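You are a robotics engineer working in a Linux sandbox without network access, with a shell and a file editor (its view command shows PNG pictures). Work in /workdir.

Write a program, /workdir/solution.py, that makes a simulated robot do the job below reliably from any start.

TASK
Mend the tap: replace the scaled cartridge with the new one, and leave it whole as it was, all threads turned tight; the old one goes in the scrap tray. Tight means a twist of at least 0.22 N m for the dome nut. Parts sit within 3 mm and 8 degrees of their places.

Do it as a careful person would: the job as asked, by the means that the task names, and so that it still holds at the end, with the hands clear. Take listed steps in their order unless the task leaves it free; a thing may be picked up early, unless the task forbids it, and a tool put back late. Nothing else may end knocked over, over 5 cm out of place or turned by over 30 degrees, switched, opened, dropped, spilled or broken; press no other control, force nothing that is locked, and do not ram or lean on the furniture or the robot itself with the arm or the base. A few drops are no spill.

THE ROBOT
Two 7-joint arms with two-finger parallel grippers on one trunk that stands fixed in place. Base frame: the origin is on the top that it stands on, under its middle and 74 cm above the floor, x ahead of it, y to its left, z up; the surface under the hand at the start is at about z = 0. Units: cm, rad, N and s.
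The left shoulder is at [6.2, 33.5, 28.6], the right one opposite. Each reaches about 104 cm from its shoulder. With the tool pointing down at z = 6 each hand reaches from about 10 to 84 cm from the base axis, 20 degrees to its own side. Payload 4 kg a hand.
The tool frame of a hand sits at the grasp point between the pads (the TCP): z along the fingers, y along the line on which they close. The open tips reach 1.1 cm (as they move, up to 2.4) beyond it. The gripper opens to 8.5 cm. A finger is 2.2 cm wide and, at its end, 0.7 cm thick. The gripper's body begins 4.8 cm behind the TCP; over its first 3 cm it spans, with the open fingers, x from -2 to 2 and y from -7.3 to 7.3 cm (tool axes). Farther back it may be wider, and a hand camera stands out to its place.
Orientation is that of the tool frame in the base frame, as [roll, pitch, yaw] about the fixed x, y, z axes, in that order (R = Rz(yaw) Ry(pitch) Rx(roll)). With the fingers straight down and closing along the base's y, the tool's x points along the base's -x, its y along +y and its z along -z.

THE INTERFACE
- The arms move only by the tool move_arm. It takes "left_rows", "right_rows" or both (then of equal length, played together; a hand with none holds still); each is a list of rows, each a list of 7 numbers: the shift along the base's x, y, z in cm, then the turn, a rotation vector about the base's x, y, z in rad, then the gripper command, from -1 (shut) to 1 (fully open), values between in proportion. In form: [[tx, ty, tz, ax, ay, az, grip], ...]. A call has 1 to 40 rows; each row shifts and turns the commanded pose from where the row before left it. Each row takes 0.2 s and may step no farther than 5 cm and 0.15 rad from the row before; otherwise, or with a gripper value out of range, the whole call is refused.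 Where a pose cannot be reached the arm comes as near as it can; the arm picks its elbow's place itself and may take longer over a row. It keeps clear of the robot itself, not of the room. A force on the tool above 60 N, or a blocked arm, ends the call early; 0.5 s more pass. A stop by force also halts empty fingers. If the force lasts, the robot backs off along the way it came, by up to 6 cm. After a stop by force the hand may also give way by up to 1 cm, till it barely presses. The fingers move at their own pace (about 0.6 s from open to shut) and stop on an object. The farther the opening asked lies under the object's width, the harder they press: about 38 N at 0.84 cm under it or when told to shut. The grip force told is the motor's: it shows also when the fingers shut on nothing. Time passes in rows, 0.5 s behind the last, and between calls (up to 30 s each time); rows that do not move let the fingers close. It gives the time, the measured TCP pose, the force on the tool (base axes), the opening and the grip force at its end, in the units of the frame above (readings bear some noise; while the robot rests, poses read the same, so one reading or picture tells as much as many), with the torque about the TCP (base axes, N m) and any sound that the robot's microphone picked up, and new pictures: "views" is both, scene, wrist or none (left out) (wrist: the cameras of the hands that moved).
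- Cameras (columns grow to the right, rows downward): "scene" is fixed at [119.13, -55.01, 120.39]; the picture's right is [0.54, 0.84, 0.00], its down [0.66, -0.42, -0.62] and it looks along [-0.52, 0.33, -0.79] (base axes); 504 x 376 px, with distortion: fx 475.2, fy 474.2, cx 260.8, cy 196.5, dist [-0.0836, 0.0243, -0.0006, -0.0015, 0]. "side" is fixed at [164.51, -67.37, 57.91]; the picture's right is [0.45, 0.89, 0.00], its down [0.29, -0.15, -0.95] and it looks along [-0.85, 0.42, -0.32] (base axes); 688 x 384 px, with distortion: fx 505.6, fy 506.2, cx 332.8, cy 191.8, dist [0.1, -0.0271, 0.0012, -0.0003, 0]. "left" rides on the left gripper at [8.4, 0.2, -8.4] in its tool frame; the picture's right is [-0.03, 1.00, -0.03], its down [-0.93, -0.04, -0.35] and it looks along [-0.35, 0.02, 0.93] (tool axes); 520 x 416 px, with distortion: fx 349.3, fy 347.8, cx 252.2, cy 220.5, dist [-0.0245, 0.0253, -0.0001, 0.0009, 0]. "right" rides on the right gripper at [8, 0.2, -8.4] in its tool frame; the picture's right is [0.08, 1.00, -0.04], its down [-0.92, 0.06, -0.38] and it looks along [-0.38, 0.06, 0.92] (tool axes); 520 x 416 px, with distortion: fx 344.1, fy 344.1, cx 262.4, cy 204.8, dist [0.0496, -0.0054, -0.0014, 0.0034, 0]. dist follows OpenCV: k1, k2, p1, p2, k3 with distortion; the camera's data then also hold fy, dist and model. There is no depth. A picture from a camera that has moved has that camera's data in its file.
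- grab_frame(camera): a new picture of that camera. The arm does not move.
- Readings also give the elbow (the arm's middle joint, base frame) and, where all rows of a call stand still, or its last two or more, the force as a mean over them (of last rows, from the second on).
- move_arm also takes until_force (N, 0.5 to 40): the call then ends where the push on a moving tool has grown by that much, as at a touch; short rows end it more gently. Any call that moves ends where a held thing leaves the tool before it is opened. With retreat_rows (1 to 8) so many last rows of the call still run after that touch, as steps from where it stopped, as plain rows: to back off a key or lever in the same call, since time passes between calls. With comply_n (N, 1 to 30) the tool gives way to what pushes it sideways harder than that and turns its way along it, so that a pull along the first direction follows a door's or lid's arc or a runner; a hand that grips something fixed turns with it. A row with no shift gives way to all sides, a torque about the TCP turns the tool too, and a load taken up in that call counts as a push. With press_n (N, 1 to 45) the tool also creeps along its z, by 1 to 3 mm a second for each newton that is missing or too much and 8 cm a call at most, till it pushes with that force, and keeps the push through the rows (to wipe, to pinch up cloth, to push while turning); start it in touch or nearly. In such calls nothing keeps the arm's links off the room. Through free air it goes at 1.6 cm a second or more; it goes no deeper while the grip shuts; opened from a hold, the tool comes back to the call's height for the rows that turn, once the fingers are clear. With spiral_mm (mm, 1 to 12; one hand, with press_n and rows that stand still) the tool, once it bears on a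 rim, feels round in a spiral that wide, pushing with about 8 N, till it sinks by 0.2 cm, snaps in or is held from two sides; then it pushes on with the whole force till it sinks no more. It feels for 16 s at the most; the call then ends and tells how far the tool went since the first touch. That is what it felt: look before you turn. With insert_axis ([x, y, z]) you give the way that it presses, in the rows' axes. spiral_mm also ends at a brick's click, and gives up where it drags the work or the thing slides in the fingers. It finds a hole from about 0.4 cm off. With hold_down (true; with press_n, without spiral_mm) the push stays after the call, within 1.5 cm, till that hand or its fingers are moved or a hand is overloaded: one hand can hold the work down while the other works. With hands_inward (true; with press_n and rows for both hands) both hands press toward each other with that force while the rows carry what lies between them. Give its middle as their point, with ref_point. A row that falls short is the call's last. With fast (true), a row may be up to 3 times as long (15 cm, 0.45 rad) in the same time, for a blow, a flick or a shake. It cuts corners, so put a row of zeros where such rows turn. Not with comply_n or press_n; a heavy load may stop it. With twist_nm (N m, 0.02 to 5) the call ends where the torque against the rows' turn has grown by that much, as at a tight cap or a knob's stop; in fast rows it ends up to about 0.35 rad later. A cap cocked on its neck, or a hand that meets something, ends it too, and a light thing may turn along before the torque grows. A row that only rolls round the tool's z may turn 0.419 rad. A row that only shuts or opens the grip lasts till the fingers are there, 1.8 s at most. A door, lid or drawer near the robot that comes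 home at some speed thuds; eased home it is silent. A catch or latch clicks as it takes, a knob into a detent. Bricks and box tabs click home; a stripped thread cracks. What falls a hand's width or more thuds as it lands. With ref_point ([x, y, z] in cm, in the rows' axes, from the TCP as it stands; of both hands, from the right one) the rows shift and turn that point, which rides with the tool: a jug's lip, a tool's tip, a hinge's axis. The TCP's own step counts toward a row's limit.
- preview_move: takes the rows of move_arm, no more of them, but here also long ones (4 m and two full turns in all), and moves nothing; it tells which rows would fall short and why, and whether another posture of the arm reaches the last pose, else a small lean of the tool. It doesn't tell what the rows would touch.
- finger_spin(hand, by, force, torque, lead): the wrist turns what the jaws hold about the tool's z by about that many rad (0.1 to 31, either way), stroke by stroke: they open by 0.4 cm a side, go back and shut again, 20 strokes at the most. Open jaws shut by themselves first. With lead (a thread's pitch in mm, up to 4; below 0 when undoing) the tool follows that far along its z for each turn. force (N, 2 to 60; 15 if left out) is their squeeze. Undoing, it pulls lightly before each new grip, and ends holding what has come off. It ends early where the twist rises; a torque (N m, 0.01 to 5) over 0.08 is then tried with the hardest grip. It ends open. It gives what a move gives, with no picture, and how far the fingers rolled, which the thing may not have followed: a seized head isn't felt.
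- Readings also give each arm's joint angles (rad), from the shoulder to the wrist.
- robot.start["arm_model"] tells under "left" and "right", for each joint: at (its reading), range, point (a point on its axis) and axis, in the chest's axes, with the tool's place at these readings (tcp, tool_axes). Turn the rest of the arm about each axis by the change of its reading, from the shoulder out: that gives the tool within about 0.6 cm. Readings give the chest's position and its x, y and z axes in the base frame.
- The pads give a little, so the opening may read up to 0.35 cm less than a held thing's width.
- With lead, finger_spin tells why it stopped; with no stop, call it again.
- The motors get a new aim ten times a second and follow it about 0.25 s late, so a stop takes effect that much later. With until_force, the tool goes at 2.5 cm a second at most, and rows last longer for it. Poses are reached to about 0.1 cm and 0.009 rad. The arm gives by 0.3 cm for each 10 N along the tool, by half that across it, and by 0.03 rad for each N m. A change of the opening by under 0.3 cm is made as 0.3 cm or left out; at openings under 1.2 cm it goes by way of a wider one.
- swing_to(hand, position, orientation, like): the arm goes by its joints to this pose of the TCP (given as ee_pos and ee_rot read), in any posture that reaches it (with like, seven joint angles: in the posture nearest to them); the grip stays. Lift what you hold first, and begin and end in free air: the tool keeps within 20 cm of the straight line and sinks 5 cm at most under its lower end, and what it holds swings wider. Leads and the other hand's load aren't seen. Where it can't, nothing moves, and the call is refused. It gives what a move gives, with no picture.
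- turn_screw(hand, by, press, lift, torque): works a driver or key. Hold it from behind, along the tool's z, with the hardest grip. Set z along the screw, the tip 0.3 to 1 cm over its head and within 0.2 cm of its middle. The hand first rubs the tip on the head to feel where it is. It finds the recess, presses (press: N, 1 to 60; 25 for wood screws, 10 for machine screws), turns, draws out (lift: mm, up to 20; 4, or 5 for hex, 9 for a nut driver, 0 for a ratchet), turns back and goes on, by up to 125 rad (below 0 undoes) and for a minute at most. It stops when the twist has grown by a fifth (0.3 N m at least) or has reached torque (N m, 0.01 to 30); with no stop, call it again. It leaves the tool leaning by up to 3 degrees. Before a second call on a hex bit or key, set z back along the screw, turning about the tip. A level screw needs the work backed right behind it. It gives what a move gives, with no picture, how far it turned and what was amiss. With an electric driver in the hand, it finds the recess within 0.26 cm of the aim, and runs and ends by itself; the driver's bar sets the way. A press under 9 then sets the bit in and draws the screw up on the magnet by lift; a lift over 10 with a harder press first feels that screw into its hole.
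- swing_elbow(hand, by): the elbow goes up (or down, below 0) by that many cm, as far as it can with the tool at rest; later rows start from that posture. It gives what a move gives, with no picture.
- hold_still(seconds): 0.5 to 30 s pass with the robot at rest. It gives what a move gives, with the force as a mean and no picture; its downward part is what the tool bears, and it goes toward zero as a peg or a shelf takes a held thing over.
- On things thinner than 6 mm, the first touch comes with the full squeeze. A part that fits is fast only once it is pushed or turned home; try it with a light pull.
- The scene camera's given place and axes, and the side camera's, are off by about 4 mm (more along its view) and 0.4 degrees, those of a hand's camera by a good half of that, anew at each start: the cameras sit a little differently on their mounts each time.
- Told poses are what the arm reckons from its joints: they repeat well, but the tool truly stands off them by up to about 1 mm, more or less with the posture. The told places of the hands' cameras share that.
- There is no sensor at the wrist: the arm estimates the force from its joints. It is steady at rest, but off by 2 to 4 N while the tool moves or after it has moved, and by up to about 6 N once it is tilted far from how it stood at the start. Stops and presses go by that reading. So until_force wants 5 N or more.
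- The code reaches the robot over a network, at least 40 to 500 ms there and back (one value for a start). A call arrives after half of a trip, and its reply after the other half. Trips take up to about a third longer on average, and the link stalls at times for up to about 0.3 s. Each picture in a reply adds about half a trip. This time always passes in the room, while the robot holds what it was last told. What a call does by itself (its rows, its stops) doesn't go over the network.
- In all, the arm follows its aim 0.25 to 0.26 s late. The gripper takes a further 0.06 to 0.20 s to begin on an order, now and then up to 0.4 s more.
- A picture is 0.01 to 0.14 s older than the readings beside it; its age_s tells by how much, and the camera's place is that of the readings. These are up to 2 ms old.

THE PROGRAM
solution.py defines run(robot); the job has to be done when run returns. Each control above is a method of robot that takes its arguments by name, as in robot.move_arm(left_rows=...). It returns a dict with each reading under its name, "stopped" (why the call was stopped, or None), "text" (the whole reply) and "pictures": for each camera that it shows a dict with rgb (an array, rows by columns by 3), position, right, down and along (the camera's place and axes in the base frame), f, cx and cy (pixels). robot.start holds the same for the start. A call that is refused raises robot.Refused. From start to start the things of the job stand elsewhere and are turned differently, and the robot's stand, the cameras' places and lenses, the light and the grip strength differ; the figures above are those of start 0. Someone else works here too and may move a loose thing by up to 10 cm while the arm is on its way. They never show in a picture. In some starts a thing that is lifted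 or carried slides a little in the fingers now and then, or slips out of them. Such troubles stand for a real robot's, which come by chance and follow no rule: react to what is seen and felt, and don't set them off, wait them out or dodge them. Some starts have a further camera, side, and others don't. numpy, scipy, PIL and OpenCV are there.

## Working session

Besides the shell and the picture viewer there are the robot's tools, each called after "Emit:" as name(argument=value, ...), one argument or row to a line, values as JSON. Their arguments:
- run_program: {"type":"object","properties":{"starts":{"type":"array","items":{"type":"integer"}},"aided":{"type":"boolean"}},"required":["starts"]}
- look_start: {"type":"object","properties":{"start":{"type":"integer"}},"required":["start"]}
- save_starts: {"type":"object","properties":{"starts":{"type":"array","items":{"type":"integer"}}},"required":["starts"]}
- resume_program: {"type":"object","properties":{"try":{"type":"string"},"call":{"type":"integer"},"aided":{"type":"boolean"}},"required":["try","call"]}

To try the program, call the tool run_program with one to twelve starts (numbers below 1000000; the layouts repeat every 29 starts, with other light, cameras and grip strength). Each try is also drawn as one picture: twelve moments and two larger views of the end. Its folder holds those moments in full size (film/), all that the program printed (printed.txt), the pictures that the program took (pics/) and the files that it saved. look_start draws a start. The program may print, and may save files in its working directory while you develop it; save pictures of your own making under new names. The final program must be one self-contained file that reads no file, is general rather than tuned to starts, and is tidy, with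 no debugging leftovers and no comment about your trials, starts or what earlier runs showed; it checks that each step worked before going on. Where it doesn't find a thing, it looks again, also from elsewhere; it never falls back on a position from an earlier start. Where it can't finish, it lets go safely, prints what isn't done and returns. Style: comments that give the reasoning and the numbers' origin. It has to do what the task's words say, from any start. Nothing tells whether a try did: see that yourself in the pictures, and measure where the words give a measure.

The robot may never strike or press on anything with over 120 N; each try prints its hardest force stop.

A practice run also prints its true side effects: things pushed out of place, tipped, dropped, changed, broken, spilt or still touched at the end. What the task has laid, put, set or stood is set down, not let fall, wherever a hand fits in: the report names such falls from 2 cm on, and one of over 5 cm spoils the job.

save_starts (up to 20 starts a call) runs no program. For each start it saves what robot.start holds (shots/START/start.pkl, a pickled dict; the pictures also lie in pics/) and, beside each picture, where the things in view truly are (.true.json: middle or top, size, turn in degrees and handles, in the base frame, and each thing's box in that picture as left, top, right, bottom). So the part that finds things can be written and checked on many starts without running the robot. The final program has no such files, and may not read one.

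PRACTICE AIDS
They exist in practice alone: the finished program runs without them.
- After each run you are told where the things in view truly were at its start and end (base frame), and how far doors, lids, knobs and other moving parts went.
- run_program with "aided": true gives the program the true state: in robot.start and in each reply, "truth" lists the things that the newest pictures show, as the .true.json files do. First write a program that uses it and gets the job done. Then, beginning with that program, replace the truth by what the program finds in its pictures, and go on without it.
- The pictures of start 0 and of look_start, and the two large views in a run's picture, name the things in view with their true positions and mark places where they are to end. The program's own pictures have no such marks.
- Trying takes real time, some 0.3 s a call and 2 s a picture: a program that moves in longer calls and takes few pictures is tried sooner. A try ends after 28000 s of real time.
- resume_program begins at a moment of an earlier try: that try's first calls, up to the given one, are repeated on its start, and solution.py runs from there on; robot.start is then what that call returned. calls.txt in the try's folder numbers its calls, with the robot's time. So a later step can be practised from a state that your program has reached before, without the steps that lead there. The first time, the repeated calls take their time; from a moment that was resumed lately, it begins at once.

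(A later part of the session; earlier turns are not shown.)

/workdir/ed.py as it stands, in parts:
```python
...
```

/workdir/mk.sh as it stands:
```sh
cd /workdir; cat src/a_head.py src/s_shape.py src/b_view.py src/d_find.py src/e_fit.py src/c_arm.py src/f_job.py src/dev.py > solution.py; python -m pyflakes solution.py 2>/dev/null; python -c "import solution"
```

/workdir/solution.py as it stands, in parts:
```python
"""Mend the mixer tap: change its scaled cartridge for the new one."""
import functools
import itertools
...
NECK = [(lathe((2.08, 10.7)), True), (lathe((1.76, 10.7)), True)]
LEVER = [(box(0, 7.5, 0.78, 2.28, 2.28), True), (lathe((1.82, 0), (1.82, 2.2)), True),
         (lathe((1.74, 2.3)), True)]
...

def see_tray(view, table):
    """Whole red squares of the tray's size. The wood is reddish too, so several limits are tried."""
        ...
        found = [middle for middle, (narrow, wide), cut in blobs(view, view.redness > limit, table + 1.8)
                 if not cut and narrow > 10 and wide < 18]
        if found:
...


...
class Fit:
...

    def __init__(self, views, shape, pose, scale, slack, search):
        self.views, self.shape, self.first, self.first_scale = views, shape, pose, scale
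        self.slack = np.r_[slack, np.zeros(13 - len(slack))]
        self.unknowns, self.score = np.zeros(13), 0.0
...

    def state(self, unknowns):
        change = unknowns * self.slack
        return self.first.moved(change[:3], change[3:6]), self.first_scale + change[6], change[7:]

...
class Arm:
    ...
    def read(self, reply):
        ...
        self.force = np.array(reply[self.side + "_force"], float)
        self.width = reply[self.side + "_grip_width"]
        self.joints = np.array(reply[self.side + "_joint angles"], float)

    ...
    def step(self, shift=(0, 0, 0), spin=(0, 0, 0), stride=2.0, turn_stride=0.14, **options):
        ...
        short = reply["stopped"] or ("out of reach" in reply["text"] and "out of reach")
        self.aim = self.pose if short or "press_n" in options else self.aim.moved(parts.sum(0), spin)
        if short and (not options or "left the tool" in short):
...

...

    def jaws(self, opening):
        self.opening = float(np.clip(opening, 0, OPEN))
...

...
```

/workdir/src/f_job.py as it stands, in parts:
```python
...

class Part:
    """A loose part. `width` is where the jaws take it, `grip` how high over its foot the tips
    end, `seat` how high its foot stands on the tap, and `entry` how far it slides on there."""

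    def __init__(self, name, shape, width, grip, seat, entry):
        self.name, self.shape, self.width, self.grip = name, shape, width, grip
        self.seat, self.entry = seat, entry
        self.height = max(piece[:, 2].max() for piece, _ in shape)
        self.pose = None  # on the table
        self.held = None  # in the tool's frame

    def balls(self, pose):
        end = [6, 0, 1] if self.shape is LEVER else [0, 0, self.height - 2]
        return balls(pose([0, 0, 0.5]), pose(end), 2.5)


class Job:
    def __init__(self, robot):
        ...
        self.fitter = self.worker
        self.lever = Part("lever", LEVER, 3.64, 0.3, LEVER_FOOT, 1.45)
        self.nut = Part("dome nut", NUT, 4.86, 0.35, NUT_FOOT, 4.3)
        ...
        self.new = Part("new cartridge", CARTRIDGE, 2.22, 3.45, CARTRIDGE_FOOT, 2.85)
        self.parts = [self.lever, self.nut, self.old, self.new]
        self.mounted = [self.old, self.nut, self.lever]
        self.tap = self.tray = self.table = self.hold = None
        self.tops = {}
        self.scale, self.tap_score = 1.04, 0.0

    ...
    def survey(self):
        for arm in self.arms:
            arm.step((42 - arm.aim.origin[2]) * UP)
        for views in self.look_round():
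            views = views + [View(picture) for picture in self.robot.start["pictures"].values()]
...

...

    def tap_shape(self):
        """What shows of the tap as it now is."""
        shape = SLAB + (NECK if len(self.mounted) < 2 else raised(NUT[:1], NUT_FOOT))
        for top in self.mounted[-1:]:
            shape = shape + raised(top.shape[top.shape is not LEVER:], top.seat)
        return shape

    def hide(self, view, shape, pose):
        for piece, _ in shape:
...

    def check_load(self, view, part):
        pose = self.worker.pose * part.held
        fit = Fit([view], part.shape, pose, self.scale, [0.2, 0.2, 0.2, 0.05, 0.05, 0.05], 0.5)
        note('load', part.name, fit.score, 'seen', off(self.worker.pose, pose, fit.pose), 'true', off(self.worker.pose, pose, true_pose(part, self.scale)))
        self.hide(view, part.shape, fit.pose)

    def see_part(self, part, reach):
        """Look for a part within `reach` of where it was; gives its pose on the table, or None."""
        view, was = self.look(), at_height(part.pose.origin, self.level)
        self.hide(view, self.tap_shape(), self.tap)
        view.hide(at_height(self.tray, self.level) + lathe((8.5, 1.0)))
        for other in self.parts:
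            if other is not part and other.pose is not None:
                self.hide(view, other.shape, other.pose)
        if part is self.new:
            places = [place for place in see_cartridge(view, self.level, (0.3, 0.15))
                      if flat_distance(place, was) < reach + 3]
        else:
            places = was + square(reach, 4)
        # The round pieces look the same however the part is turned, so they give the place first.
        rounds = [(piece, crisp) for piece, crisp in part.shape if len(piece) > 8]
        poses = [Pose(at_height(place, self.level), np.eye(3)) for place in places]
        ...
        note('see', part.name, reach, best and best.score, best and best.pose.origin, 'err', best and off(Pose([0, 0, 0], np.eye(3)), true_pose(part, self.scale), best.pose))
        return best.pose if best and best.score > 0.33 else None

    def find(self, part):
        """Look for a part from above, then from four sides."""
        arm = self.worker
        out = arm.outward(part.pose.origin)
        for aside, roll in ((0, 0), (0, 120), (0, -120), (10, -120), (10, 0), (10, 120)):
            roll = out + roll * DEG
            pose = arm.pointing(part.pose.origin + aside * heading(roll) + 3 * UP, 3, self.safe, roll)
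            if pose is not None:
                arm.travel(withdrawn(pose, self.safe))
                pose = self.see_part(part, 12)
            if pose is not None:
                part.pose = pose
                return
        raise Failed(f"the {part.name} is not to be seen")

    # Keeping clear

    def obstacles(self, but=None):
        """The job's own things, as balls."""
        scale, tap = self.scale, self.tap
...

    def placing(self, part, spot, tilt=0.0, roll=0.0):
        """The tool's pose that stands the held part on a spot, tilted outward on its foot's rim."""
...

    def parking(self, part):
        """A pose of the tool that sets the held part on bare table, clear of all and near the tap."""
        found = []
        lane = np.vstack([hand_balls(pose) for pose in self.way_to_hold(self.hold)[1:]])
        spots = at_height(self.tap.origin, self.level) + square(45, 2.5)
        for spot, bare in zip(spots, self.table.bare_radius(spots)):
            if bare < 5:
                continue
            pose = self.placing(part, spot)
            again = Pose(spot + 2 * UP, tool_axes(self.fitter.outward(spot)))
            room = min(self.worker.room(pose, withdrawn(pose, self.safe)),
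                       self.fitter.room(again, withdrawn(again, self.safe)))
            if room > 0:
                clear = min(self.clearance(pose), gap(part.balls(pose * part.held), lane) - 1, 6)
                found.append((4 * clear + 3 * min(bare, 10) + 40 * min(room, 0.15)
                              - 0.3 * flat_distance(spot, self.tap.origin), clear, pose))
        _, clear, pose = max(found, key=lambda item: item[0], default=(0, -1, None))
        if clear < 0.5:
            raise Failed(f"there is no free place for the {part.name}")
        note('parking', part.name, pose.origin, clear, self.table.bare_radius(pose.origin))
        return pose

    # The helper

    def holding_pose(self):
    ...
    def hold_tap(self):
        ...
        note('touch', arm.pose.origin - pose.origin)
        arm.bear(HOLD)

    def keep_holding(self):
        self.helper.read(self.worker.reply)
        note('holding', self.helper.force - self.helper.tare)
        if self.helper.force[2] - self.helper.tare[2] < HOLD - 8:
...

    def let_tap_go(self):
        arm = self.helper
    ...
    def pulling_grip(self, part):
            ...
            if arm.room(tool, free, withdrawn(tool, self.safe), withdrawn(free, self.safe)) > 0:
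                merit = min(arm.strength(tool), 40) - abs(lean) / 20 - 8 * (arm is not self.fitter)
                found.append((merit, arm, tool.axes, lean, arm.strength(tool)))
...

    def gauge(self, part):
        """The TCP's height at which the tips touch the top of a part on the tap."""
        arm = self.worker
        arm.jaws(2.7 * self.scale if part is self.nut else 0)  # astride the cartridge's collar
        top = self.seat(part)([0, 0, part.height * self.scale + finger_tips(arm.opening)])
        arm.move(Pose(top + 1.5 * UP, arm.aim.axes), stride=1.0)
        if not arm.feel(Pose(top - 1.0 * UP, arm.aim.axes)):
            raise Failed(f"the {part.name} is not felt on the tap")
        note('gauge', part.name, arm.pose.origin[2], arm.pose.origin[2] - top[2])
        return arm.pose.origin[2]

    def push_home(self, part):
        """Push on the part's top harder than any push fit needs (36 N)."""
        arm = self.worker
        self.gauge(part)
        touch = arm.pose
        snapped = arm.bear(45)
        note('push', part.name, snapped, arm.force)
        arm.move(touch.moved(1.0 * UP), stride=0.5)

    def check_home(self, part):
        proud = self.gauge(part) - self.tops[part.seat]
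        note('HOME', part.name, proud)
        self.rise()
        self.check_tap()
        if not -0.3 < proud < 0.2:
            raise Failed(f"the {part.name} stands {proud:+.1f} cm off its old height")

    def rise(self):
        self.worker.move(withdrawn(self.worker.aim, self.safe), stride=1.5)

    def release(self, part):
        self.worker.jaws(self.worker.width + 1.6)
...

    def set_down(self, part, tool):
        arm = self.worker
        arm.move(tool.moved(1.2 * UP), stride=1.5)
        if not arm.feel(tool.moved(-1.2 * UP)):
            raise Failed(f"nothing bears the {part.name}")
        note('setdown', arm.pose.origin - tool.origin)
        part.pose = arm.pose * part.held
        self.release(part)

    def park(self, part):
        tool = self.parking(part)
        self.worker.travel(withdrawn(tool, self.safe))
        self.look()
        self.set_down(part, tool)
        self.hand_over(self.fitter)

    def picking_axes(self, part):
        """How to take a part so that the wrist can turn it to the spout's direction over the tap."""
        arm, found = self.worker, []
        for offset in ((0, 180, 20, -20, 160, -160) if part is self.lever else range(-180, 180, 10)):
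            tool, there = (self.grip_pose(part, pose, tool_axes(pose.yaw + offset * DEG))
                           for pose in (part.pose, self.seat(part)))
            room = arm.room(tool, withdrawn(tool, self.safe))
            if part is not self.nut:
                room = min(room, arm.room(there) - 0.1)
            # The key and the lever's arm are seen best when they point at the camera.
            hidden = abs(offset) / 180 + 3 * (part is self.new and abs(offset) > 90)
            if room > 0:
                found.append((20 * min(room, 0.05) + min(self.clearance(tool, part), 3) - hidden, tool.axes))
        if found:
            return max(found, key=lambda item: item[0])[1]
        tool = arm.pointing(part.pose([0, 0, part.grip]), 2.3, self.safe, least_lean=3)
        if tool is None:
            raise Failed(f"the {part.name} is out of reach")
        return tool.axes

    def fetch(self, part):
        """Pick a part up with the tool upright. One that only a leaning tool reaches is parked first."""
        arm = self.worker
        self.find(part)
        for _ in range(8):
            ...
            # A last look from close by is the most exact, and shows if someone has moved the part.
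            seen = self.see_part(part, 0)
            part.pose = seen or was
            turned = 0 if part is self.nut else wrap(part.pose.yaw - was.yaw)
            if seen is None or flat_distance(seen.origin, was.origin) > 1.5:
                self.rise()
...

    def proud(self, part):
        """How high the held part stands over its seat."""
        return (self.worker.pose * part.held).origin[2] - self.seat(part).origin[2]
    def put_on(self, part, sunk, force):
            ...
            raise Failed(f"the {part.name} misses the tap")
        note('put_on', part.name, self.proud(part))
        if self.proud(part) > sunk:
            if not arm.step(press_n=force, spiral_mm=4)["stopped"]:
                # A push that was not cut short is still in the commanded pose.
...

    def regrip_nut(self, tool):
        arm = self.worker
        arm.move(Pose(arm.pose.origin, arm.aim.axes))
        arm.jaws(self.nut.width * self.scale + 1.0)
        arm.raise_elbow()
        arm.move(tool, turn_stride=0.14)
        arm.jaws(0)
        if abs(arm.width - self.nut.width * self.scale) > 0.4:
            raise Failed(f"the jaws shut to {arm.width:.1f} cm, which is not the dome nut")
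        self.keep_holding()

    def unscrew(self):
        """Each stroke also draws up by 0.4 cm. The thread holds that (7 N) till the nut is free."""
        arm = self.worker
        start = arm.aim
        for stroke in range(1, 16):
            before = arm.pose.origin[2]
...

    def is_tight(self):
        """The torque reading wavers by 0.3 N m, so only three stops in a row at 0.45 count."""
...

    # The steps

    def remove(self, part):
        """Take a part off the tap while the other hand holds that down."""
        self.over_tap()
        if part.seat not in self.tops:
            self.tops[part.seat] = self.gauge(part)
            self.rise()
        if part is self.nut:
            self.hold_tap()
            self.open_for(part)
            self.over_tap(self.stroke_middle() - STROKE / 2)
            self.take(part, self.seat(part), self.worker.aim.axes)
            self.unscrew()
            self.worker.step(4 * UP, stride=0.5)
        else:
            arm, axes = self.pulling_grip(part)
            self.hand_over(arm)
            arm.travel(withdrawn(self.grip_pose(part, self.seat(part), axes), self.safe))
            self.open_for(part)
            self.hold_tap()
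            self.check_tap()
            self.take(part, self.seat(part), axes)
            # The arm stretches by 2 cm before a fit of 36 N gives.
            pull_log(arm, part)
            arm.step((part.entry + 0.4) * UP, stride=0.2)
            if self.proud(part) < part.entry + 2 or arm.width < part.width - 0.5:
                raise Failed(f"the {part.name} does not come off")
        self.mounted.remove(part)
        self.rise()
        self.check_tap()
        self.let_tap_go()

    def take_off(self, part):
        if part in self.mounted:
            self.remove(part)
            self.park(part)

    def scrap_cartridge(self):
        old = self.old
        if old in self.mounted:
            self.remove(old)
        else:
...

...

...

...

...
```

View /workdir/v/a.png

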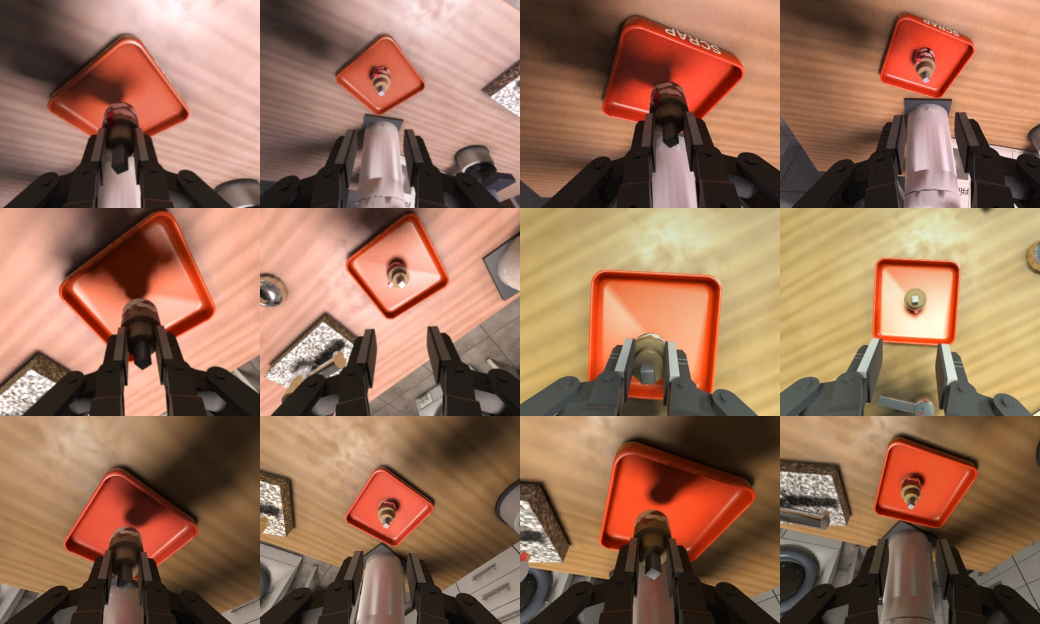

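```bash
cd /workdir && python - <<'EOF'
import sys; sys.path.insert(0,'/workdir')
from ed import *
between('s_shape','LEVER = [','NUT = [','''LEVER = [(lathe((1.82, 0), (1.82, 2.2)), False), (box(0, 7.45, 0.72, 2.33, 2.33), True),
         (lathe((1.63, 2.38)), True),
         (lathe((0.22, 2.38)) + [0.37, 0.38, 0], True), (lathe((0.22, 2.38)) + [0.37, -0.38, 0], True)]
''')
# Fit in a given frame
sub('e_fit','def __init__(self, views, shape, pose, scale, slack, search):','def __init__(self, views, shape, pose, scale, slack, search, frame=np.eye(3)):')
sub('e_fit','        self.slack = np.r_[slack, np.zeros(13 - len(slack))]','        self.slack, self.frame = np.r_[slack, np.zeros(13 - len(slack))], frame')
sub('e_fit','''        return self.first.moved(change[:3], change[3:6]), self.first_scale + change[6], change[7:]''','''        pose = self.first.moved(self.frame @ change[:3], self.frame @ change[3:6])
        return pose, self.first_scale + change[6], change[7:]''')
sub('c_arm','self.pose if short or "press_n" in options else','self.pose if short else')
sub('c_arm','''        self.width = reply''','''        self.twist = reply[self.side + "_wrist_torque"][2]
        self.width = reply''')
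sub('c_arm','''    def jaws(self''','''    def draw(self, height):
        """Draw what is held straight up out of a bore. It would jam if the hand were let
        spring aside and tilt under the load, so each small step takes that back."""
        start, tare = self.pose, self.force
        for _ in range(24):
            if self.pose.origin[2] > start.origin[2] + height or tare[2] - self.force[2] > 45:
                return
            tilt = Rotation.from_matrix(start.axes @ self.pose.axes.T).as_rotvec()
            self.step(at_height((self.force - tare) / 30, 0.4), 0.7 * tilt, stride=0.2)
            note('draw', self.pose.origin[2] - start.origin[2], (self.force - tare).round(), np.linalg.norm(tilt) / DEG)

    def jaws(self''')
J='f_job'
between(J,'class Part:','    def balls(self','''class Part:
    """A loose part. `width` is where the jaws take it, `grip` how high over its foot the tips
    end, `seat` how high its foot stands on the tap, and `entry` how far it slides on there.
    `plain` is the share of its outline that shows as edges even in a poor picture."""

    def __init__(self, name, shape, height, width, grip, seat, entry, plain):
        self.name, self.shape, self.height, self.width = name, shape, height, width
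        self.grip, self.seat, self.entry, self.plain = grip, seat, entry, plain
        self.pose = None  # on the table
        self.held = None  # in the tool's frame
        self.proud = 0.0  # over its seat, as last felt

''')
between(J,'        self.lever = Part(','        self.parts = ','''        self.lever = Part("lever", LEVER, 2.3, 3.64, 0.3, LEVER_FOOT, 1.45, 0.38)
        self.nut = Part("dome nut", NUT, 2.76, 4.86, 0.35, NUT_FOOT, 4.75, 0.31)
        self.old, self.new = (Part(age + " cartridge", CARTRIDGE, 6.34, 2.22, 3.45, CARTRIDGE_FOOT, 2.85, 0.38)
                              for age in ("old", "new"))
''')
sub(J,'''self.hold = None
        self.tops = {}
''','''self.hold = self.touch_error = None
''')
sub(J,'''            arm.step((42 - arm.aim.origin[2]) * UP)
''','''            with contextlib.suppress(Failed):  # as high as the first posture lets it go
                arm.step((42 - arm.aim.origin[2]) * UP)
''')
sub('a_head','import functools','import contextlib\nimport functools')
between(J,'    def tap_shape','    def hide(self','''    def tap_shape(self):
        """What shows of the tap as it now is."""
        shape = SLAB + (NECK if len(self.mounted) < 2 else raised(NUT[:1], NUT_FOOT + self.nut.proud))
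        for top in self.mounted[-1:]:
            shape = shape + raised(top.shape[1:], top.seat + top.proud)
        return shape

''')
between(J,'    def check_load','    def see_part','''    def check_load(self, view, part):
        """A part turns a little as the jaws shut. Later it may slide down or swing between them."""
        tool = self.worker.pose
        was, pads = tool * part.held, tool([0, 0, finger_tips(self.worker.width) - 0.8])
        best = Fit([view], part.shape, was, self.scale, [0.15, 0.05, 0, 0, 0, 0.08], 0.3, tool.axes)
        pose, least = Pose(was.origin, best.pose.axes), best.score + 0.1
        swings = [Pose(pads, turn(angle * DEG * tool.axes[:, 1])) * was.moved(-pads)
                  for angle in range(-30, 31, 5)]
        for guess in scan(view, part.shape, swings, self.scale, np.outer(np.arange(0, -2, -0.1), UP))[:4]:
            fit = Fit([view], part.shape, guess, self.scale, [0.1, 0.05, 0.2, 0, 0.08, 0.08], 0.3, tool.axes)
            change = was.inverse() * fit.pose
            if fit.score > least and (change.origin[2] < -0.4 or change.tilt > 5 * DEG):
                pose, least = fit.pose, fit.score
        note('load', part.name, best.score, least - 0.1, 'seen', off(tool, was, pose), 'true', off(tool, was, true_pose(part, self.scale)))
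        part.held = tool.inverse() * pose
        self.hide(view, part.shape, pose)

''')
sub(J,'if len(piece) > 8]','if len(piece) > 8 and abs(piece[:, 1].mean()) < 0.1]')
sub(J,'gives its pose on the table, or None."""','gives the best fit, or None."""')
sub(J,'return best.pose if best and best.score > 0.33 else None','return best if best and best.score > 0.75 * part.plain else None')
between(J,'    def find(self','    # Keeping clear','''    def find(self, part):
        """Look for a part from above, and from other sides till it is plain to see."""
        arm, was, fits = self.worker, part.pose.origin, []
        for aside, roll in ((0, 0), (0, 120), (0, -120), (10, -120), (10, 0), (10, 120)):
            roll = arm.outward(was) + roll * DEG
            post = arm.pointing(was + aside * heading(roll) + 3 * UP, 3, self.safe, roll)
            if post is None:
                continue
            arm.travel(withdrawn(post, self.safe))
            fit = self.see_part(part, 12)
            if fit:
                fits.append(fit)
                if fit.score > part.plain + 0.05 or flat_distance(fit.pose.origin, was) < 1.5:
                    break
        if not fits:
            raise Failed(f"the {part.name} is not to be seen")
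        part.pose = max(fits, key=lambda fit: fit.score).pose

''')
between(J,'    def parking','    # The helper','''    def parking(self, part):
        """A spot and a roll to set the held part down: on bare table, clear of all, near the tap."""
        found = []
        lane = np.vstack([hand_balls(pose) for pose in self.way_to_hold(self.hold)[1:]])
        spots = at_height(self.tap.origin, self.level) + square(45, 2.5)
        for spot, bare in zip(spots, self.table.bare_radius(spots)):
            again = Pose(spot + 2 * UP, tool_axes(self.fitter.outward(spot)))
            if bare < 4 or self.fitter.room(again, withdrawn(again, self.safe)) < 0:
                continue
            # The upright tool reaches from 25 to 69 cm; the middle of that is best.
            awkward = max(abs(flat_distance(spot, self.fitter.shoulder) - 47) - 12, 0)
            for roll in np.array([0, 70, -70, 140, -140]) * DEG:
                pose = self.placing(part, spot, roll)
                if self.worker.room(pose, withdrawn(pose, self.safe)) > 0.03:
                    clear = min(self.clearance(pose), gap(part.balls(pose * part.held), lane) - 1, 6)
                    found.append((4 * clear + 3 * min(bare, 10) - awkward - abs(roll)
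                                  - 0.3 * flat_distance(spot, self.tap.origin), clear, spot, roll))
        _, clear, spot, roll = max(found, key=lambda item: item[0], default=(0, -1, None, None))
        if clear < 0.5:
            raise Failed(f"there is no free place for the {part.name}")
        note('parking', part.name, spot, roll, clear, self.table.bare_radius(spot))
        return spot, roll

''')
sub(J,'def placing(self, part, spot, tilt=0.0, roll=0.0):','def placing(self, part, spot, roll, tilt=0.0):')
between(J,'        arm.bear(HOLD)\n','    def let_tap_go','''        arm.bear(HOLD)
        # Without hold_down, each stop of the other hand would end the push.
        arm.step(press_n=HOLD, insert_axis=[0, 0, -1], hold_down=True)

''')
sub(J,'''        found = []
        for arm, lean in itertools.product(self.arms, range(-35, 36, 5)):''','''        found, need = [], 36 if part is self.lever or self.troubles else 25
        for arm, lean in itertools.product(self.arms, range(-35, 36, 5)):''')
sub(J,'min(arm.strength(tool), 40) - abs(lean) / 20','min(arm.strength(tool), need) - abs(lean) / 20')
sub(J,'self.scale, self.tap_score = 1.04, 0.0','self.scale, self.tap_score, self.troubles = 1.04, 0.0, 0')
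between(J,'    def gauge(self','    def rise(self','''    def gauge(self, part):
        """Feel for a part's top with the tips; False if it is not on the tap. The first touch,
        on the lever as it was, tells how far touch and pictures differ (up to 0.4 cm)."""
        arm = self.worker
        arm.jaws(2.7 * self.scale if part is self.nut else 0)  # astride the cartridge's collar
        top = self.seat(part)([0, 0, part.height * self.scale + finger_tips(arm.opening)])
        arm.move(Pose(at_height(top, arm.aim.origin[2]), arm.aim.axes))
        if not arm.feel(Pose(top - 0.9 * UP, arm.aim.axes)):
            return False
        if self.touch_error is None:
            self.touch_error = arm.pose.origin[2] - top[2]
        part.proud = arm.pose.origin[2] - top[2] - self.touch_error
        note('gauge', part.name, part.proud)
        return True

    def push_home(self, part):
        """Push on the part's top harder than any push fit needs (36 N); True if it snapped in."""
        arm = self.worker
        if not self.gauge(part) or part.proud > part.entry - 0.5:
            raise Failed(f"the {part.name} has not gone on")
        touch = arm.pose
        snapped = arm.bear(45)
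        arm.move(touch.moved(1.0 * UP), stride=0.5)
        return snapped

    def check_home(self, part, tolerance):
        if not self.gauge(part) or not -0.25 < part.proud < tolerance:
            raise Failed(f"the {part.name} does not sit at its height")
        self.rise()
        self.check_tap()

''')
between(J,'    def set_down(self','    def picking_axes','''    def set_down(self, part, tool):
        arm = self.worker
        arm.move(tool.moved(2 * UP), stride=1.5)
        if not arm.feel(tool.moved(-2 * UP)):
            raise Failed(f"nothing bears the {part.name}")
        note('setdown', arm.pose.origin - tool.origin)
        pose = arm.pose * part.held
        part.pose = Pose(at_height(pose.origin, self.level), turn_z(pose.yaw))
        self.release(part)

    def park(self, part):
        spot, roll = self.parking(part)
        self.worker.travel(withdrawn(self.placing(part, spot, roll), self.safe))
        self.look()
        self.set_down(part, self.placing(part, spot, roll))
        self.hand_over(self.fitter)

    def tray_moved(self):
        """Look for the tray, of which the hand may hide a part; gives how far it has moved."""
        seen = see_tray(self.look(), self.level, whole=False)
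        note('tray', self.tray, seen)
        if not seen:
            return np.inf
        was, self.tray = self.tray, min(seen, key=lambda middle: flat_distance(middle, self.tray))
        return flat_distance(was, self.tray)

    def put_in_tray(self, part):
        """Stand a part in the tray's middle, as upright as the arm can. The floor is 0.4 high."""
        arm = self.worker
        for _ in range(5):
            floor = at_height(self.tray, self.level + 0.4)
            tools = (self.placing(part, floor, roll * DEG, tilt * DEG)
                     for tilt in sorted(range(-90, 91, 3), key=abs) for roll in (0, 90, -90, 140, -140))
            tool = next((tool for tool in tools if arm.room(tool, withdrawn(tool, self.safe)) > 0), None)
            if tool is None:
                raise Failed("the tray is out of reach")
            arm.travel(withdrawn(tool, self.safe))
            if self.tray_moved() < 1.5:
                arm.move(withdrawn(tool, tool.origin[2] + 3.5), stride=1.5)
                if self.tray_moved() < 2.5:
                    self.set_down(part, tool)
                    return
                self.rise()
        raise Failed("the tray is not to be seen")

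''')
sub(J,'''            seen = self.see_part(part, 0)
            part.pose = seen or was
''','''            fit = self.see_part(part, 0)
            seen = part.pose = fit.pose if fit else was
''')
sub(J,'if seen is None or flat_distance(seen.origin','if fit is None or flat_distance(seen.origin')
sub(J,'''    def proud(self, part):
        """How high the held part stands over its seat."""''','''    def over_seat(self, part):
        """How high the held part is over its seat."""''')
s=open('src/f_job.py').read().replace('self.proud(part)','self.over_seat(part)'); open('src/f_job.py','w').write(s)
sub(J,'arm.step(press_n=force, spiral_mm=4)','arm.step(press_n=force, spiral_mm=4, insert_axis=[0, 0, -1])')
between(J,'    def regrip_nut','    def unscrew','''    def regrip_nut(self, tool):
        arm, width = self.worker, self.nut.width * self.scale
        if arm.opening < width:
            arm.move(Pose(arm.pose.origin, arm.aim.axes))
            arm.jaws(width + 1.0)
        arm.raise_elbow()
        arm.move(tool)
        arm.jaws(0)
        if abs(arm.width - width) > 0.4:
            raise Failed(f"the jaws shut to {arm.width:.1f} cm, which is not the dome nut")
        self.helper.read(arm.reply)
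        note('holding', self.helper.force - self.helper.tare)
        if self.helper.force[2] - self.helper.tare[2] < HOLD / 2:
            raise Failed("the second hand has lost its hold")

''')
between(J,'    def is_tight','    # The steps','''    def tighten(self):
        """Turn on by small steps till the twist is 0.65 N m or the pads slip, and open the jaws
        under that load. What the reading then drops by, the nut has borne; it wavers by 0.1."""
        arm, free = self.worker, self.worker.twist
        for _ in range(12):
            arm.step(spin=-3 * DEG * UP)
            if arm.twist - free > 0.65:
                break
        loaded = arm.twist
        arm.jaws(self.nut.width * self.scale + 1.0)
        note('tighten', _, free, loaded, arm.twist)
        return loaded - max(arm.twist, free) > 0.22 + 0.1

    def screw_on(self, roll):
        arm = self.worker
        start = Pose(arm.pose.origin, tool_axes(roll))
        self.regrip_nut(start)
        for stroke in range(1, 17):
            arm.step(-0.3 * UP)  # 5 N keep the nut on its thread
            # A stop takes 0.25 s, so the strokes slow down where the thread (3 turns) may end.
            stopped = arm.step(-LEAD * UP, -STROKE * UP, turn_stride=0.14 if stroke < 8 else 0.07,
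                               twist_nm=0.5)["stopped"]
            note('do up', stroke, arm.pose.origin - start.origin)
            again = start.moved(-min(stroke, 10) * LEAD * UP)
            self.regrip_nut(again)
            if stopped or stroke > 10:
                if self.tighten():
                    return
                self.regrip_nut(again)
        raise Failed("the dome nut does not come tight")

''')
between(J,'    def remove(self','    def take_off','''    def remove(self, part):
        """Take a part off the tap while the other hand holds that down."""
        self.over_tap()
        felt = self.gauge(part)
        self.rise()
        if not felt:
            self.mounted.remove(part)
            self.lose(part)
            raise Failed(f"the {part.name} is not on the tap")
        if part is self.nut:
            self.hold_tap()
            self.open_for(part)
            self.over_tap(self.stroke_middle() - STROKE / 2)
            self.take(part, self.seat(part).moved(part.proud * UP), self.worker.aim.axes)
            self.unscrew()
            self.worker.step(4 * UP, stride=0.5)
        else:
            arm, axes = self.pulling_grip(part)
            self.hand_over(arm)
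            arm.travel(withdrawn(self.grip_pose(part, self.seat(part), axes), self.safe))
            self.open_for(part)
            self.hold_tap()
            self.check_tap()
            self.take(part, self.seat(part).moved(part.proud * UP), axes)
            if part is not self.lever:
                arm.draw(part.entry * self.scale - part.proud)
            # The arm stretches by 2 cm before a fit of 36 N gives.
            arm.step((part.entry + 2.5 - self.over_seat(part)) * UP, stride=0.2)
            if self.over_seat(part) < part.entry + 2 or arm.width < part.width - 0.5:
                raise Failed(f"the {part.name} does not come off")
        self.mounted.remove(part)
        self.rise()
        self.let_tap_go()
        self.look()

''')
between(J,'    def scrap_cartridge','    def fit_nut','''    def scrap_cartridge(self):
        old = self.old
        if old in self.mounted:
            self.remove(old)
        else:
            self.fetch(old)
        self.put_in_tray(old)
        self.tray_moved()
        self.hand_over(self.fitter)
        if flat_distance(old.pose.origin, self.tray) > 5:
            raise Failed("the old cartridge is not in the tray")

    def push_on(self, part, sunk, force, tolerance):
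        self.take_off(part)
        self.fetch(part)
        self.over_tap((self.seat(part) * part.held.inverse()).yaw)
        self.put_on(part, sunk, force)
        self.mounted.append(part)
        self.release(part)
        self.over_tap(self.worker.aim.yaw)
        self.check_home(part, 0.2 if self.push_home(part) else tolerance)

''')
sub(J,'''        if self.over_seat(part) > sunk:
            raise Failed(f"the {part.name} does not go on")
''','''        part.proud = self.over_seat(part)
        if part.proud > sunk + 0.3:
            raise Failed(f"the {part.name} does not go on")
''')
sub(J,'''        self.release(nut)
        self.let_tap_go()
        self.over_tap()
        self.check_home(nut)
''','''        nut.held, nut.proud = None, 0.0
        self.rise()
        self.let_tap_go()
        self.over_tap()
        self.check_home(nut, 0.15)
''')
between(J,'    def let_go(self','def run(robot)','''    def lose(self, part):
        """A part has fallen; the search for it begins under the hand."""
        part.held, part.pose = None, Pose(at_height(self.worker.pose.origin, self.level), np.eye(3))
        self.fallen = part

    def let_go(self):
        """Free both hands and lift them. A part that is held and comes free is parked."""
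        arm = self.worker
        load = next((part for part in self.parts if part.held is not None), None)
        arm.move(arm.pose, stride=0.5)
        if load and load not in self.mounted:
            if arm.width < 0.5:
                self.lose(load)
            elif flat_distance(arm.pose.origin, self.tap.origin) < 2 and arm.feel(arm.aim.moved(UP), force=10):
                self.mounted.append(load)  # it sticks, and pulling harder would lift the tap
        if load in self.mounted:
            load.held = None
        if arm.opening < arm.width - 0.5 and not (load and load.held):
            arm.jaws(arm.width + 1.6)
        if arm.pose.origin[2] < self.safe - 1:
            self.rise()
        if self.helper.pose.origin[2] < 30:
            self.let_tap_go()
        self.helper.travel(self.helper.resting)
        if load and load.held:
            self.park(load)
        self.hand_over(self.fitter)

    def recover(self):
        if not self.tap_score:
            return
        self.let_go()
        try:
            self.over_tap()
        except Failed:
            self.worker.travel(self.worker.resting)
            _, middle, yaw = find_slab(next(self.look_round()))
            self.tap = Pose(at_height(middle, self.level), turn_z(yaw))
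            self.measure_tap()
            self.over_tap()
        part, self.fallen = self.fallen, None
        if part:
            if flat_distance(part.pose.origin, self.tap.origin) < 6 and self.gauge(part):
                self.mounted.append(part)
                part.pose = None
            self.rise()
            if part.pose:
                self.find(part)


''')
sub(J,'self.hold = self.touch_error = None','self.hold = self.touch_error = self.fallen = None')
sub(J,'job.push_on(job.new, 0.5, 20)','job.push_on(job.new, 0.5, 20, 0.2)')
sub(J,'job.push_on(job.lever, 0.8, 15)','job.push_on(job.lever, 0.7, 15, 0.05)')
sub(J,'''                if attempt:
''','''                job.troubles = attempt
                if attempt:
''')
sub('d_find','def see_tray(view, table):','def see_tray(view, table, whole=True):')
sub('d_find','if not cut and narrow > 10 and wide < 18]','if wide < 18 and (narrow > 5 and not whole if cut else narrow > 10)]')
EOF
sh mk.sh
cat > t5.py <<'EOF'
# offline: check_load false alarms, tray_moved errors
from t3 import *
import solution as M
N=[]; M.note=lambda *a:N.append(a); M.true_pose=lambda *a:M.Pose([0,0,0],np.eye(3))
class R: start=load(0)
j=M.Job(R); nm={'tap lever':j.lever,'dome nut':j.nut,'new cartridge':j.new,'scaled cartridge':j.old}
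for dz,pit in((0,0),(.8,0),(0,12),(.5,-8)):
  E={}
  for s in S:
    if not s['held']: continue
    v=masked(s['P'],s['pos'],s['rot'],s['width'],s['mount']); j.worker.pose=T=v.tool; j.worker.width=s['width']; j.scale=s['k']; p=nm[s['n']]
    pads=T([0,0,1.5]); G=s['G']; W=(Pose(pads,turn(pit*DEG*T.axes[:,1]))*G.moved(-pads+dz*UP)); p.held=T.inverse()*W; j.check_load(v,p); e=G.inverse()*(T*p.held)
    E.setdefault(s['n'][:5],[]).append((np.hypot(*e.origin[:2])>.35 or abs(e.origin[2])>.45 or e.tilt>5*DEG, abs(e.yaw/DEG)))
  print(dz,pit,{k:'%d/%d bad, yaw %.1f'%(sum(x[0] for x in e),len(e),np.mean([x[1] for x in e])) for k,e in E.items()})
for r in R26:
    o=[]
    for d in rp2(r,'scrap_cartridge'):
        if d['tag'].endswith('_scrap_cartridge'):
            v=d['v']
            if d['width']<3:
                for pc,_ in CARTRIDGE: v.hide(part_truth(d['TT']['scaled cartridge'],d['k'],'cart')(pc*d['k']))
            t=d['T']['scrap tray']; o.append([round(float(flat_distance(m,np.array(t.get('centre') or t['top']))),1) for m in M.see_tray(v,d['level'],False)])
    print(r[9:],o,end='; ')
EOF
python t5.py
```

```text
0 0 {'tap l': '1/10 bad, yaw 0.8', 'dome ': '1/31 bad, yaw 0.5', 'scale': '0/14 bad, yaw 1.4', 'new c': '0/11 bad, yaw 0.6'}
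0.8 0 {'tap l': '1/10 bad, yaw 0.9', 'dome ': '0/31 bad, yaw 0.9', 'scale': '1/14 bad, yaw 1.0', 'new c': '0/11 bad, yaw 0.5'}
0 12 {'tap l': '5/10 bad, yaw 0.9', 'dome ': '1/31 bad, yaw 0.9', 'scale': '3/14 bad, yaw 0.9', 'new c': '1/11 bad, yaw 0.6'}
0.5 -8 {'tap l': '3/10 bad, yaw 0.8', 'dome ': '0/31 bad, yaw 1.0', 'scale': '1/14 bad, yaw 0.8', 'new c': '0/11 bad, yaw 0.5'}
0 [[0.0], [5.4], [0.0]]; 1 [[0.1], [5.7], [0.1]]; 2 [[0.1], [0.2], [0.1]]; 3 [[0.0], [0.2], [0.1]]; 4 [[0.1], [1.8], [0.1]]; 5 []; 7 [[0.2], [0.2], [0.2]]; 12 []; 15 [[0.1], [1.4], [0.2]]; 17 [[0.5], [0.9], [0.4]]; 19 [[0.2], [0.2], [0.1]]; 
```

```bash
cd /workdir && cat mk.sh && wc -l src/*.py dev.py && cat src/a_head.py src/s_shape.py src/b_view.py
```

```text
cd /workdir; cat src/a_head.py src/s_shape.py src/b_view.py src/d_find.py src/e_fit.py src/c_arm.py src/f_job.py src/dev.py > solution.py; python -m pyflakes solution.py 2>/dev/null; python -c "import solution"
   90 src/a_head.py
   58 src/b_view.py
  220 src/c_arm.py
  143 src/d_find.py
   73 src/dev.py
  117 src/e_fit.py
  787 src/f_job.py
   45 src/s_shape.py
   25 src/x_survey.py
 1558 totalwc: dev.py: No such file or directory
```

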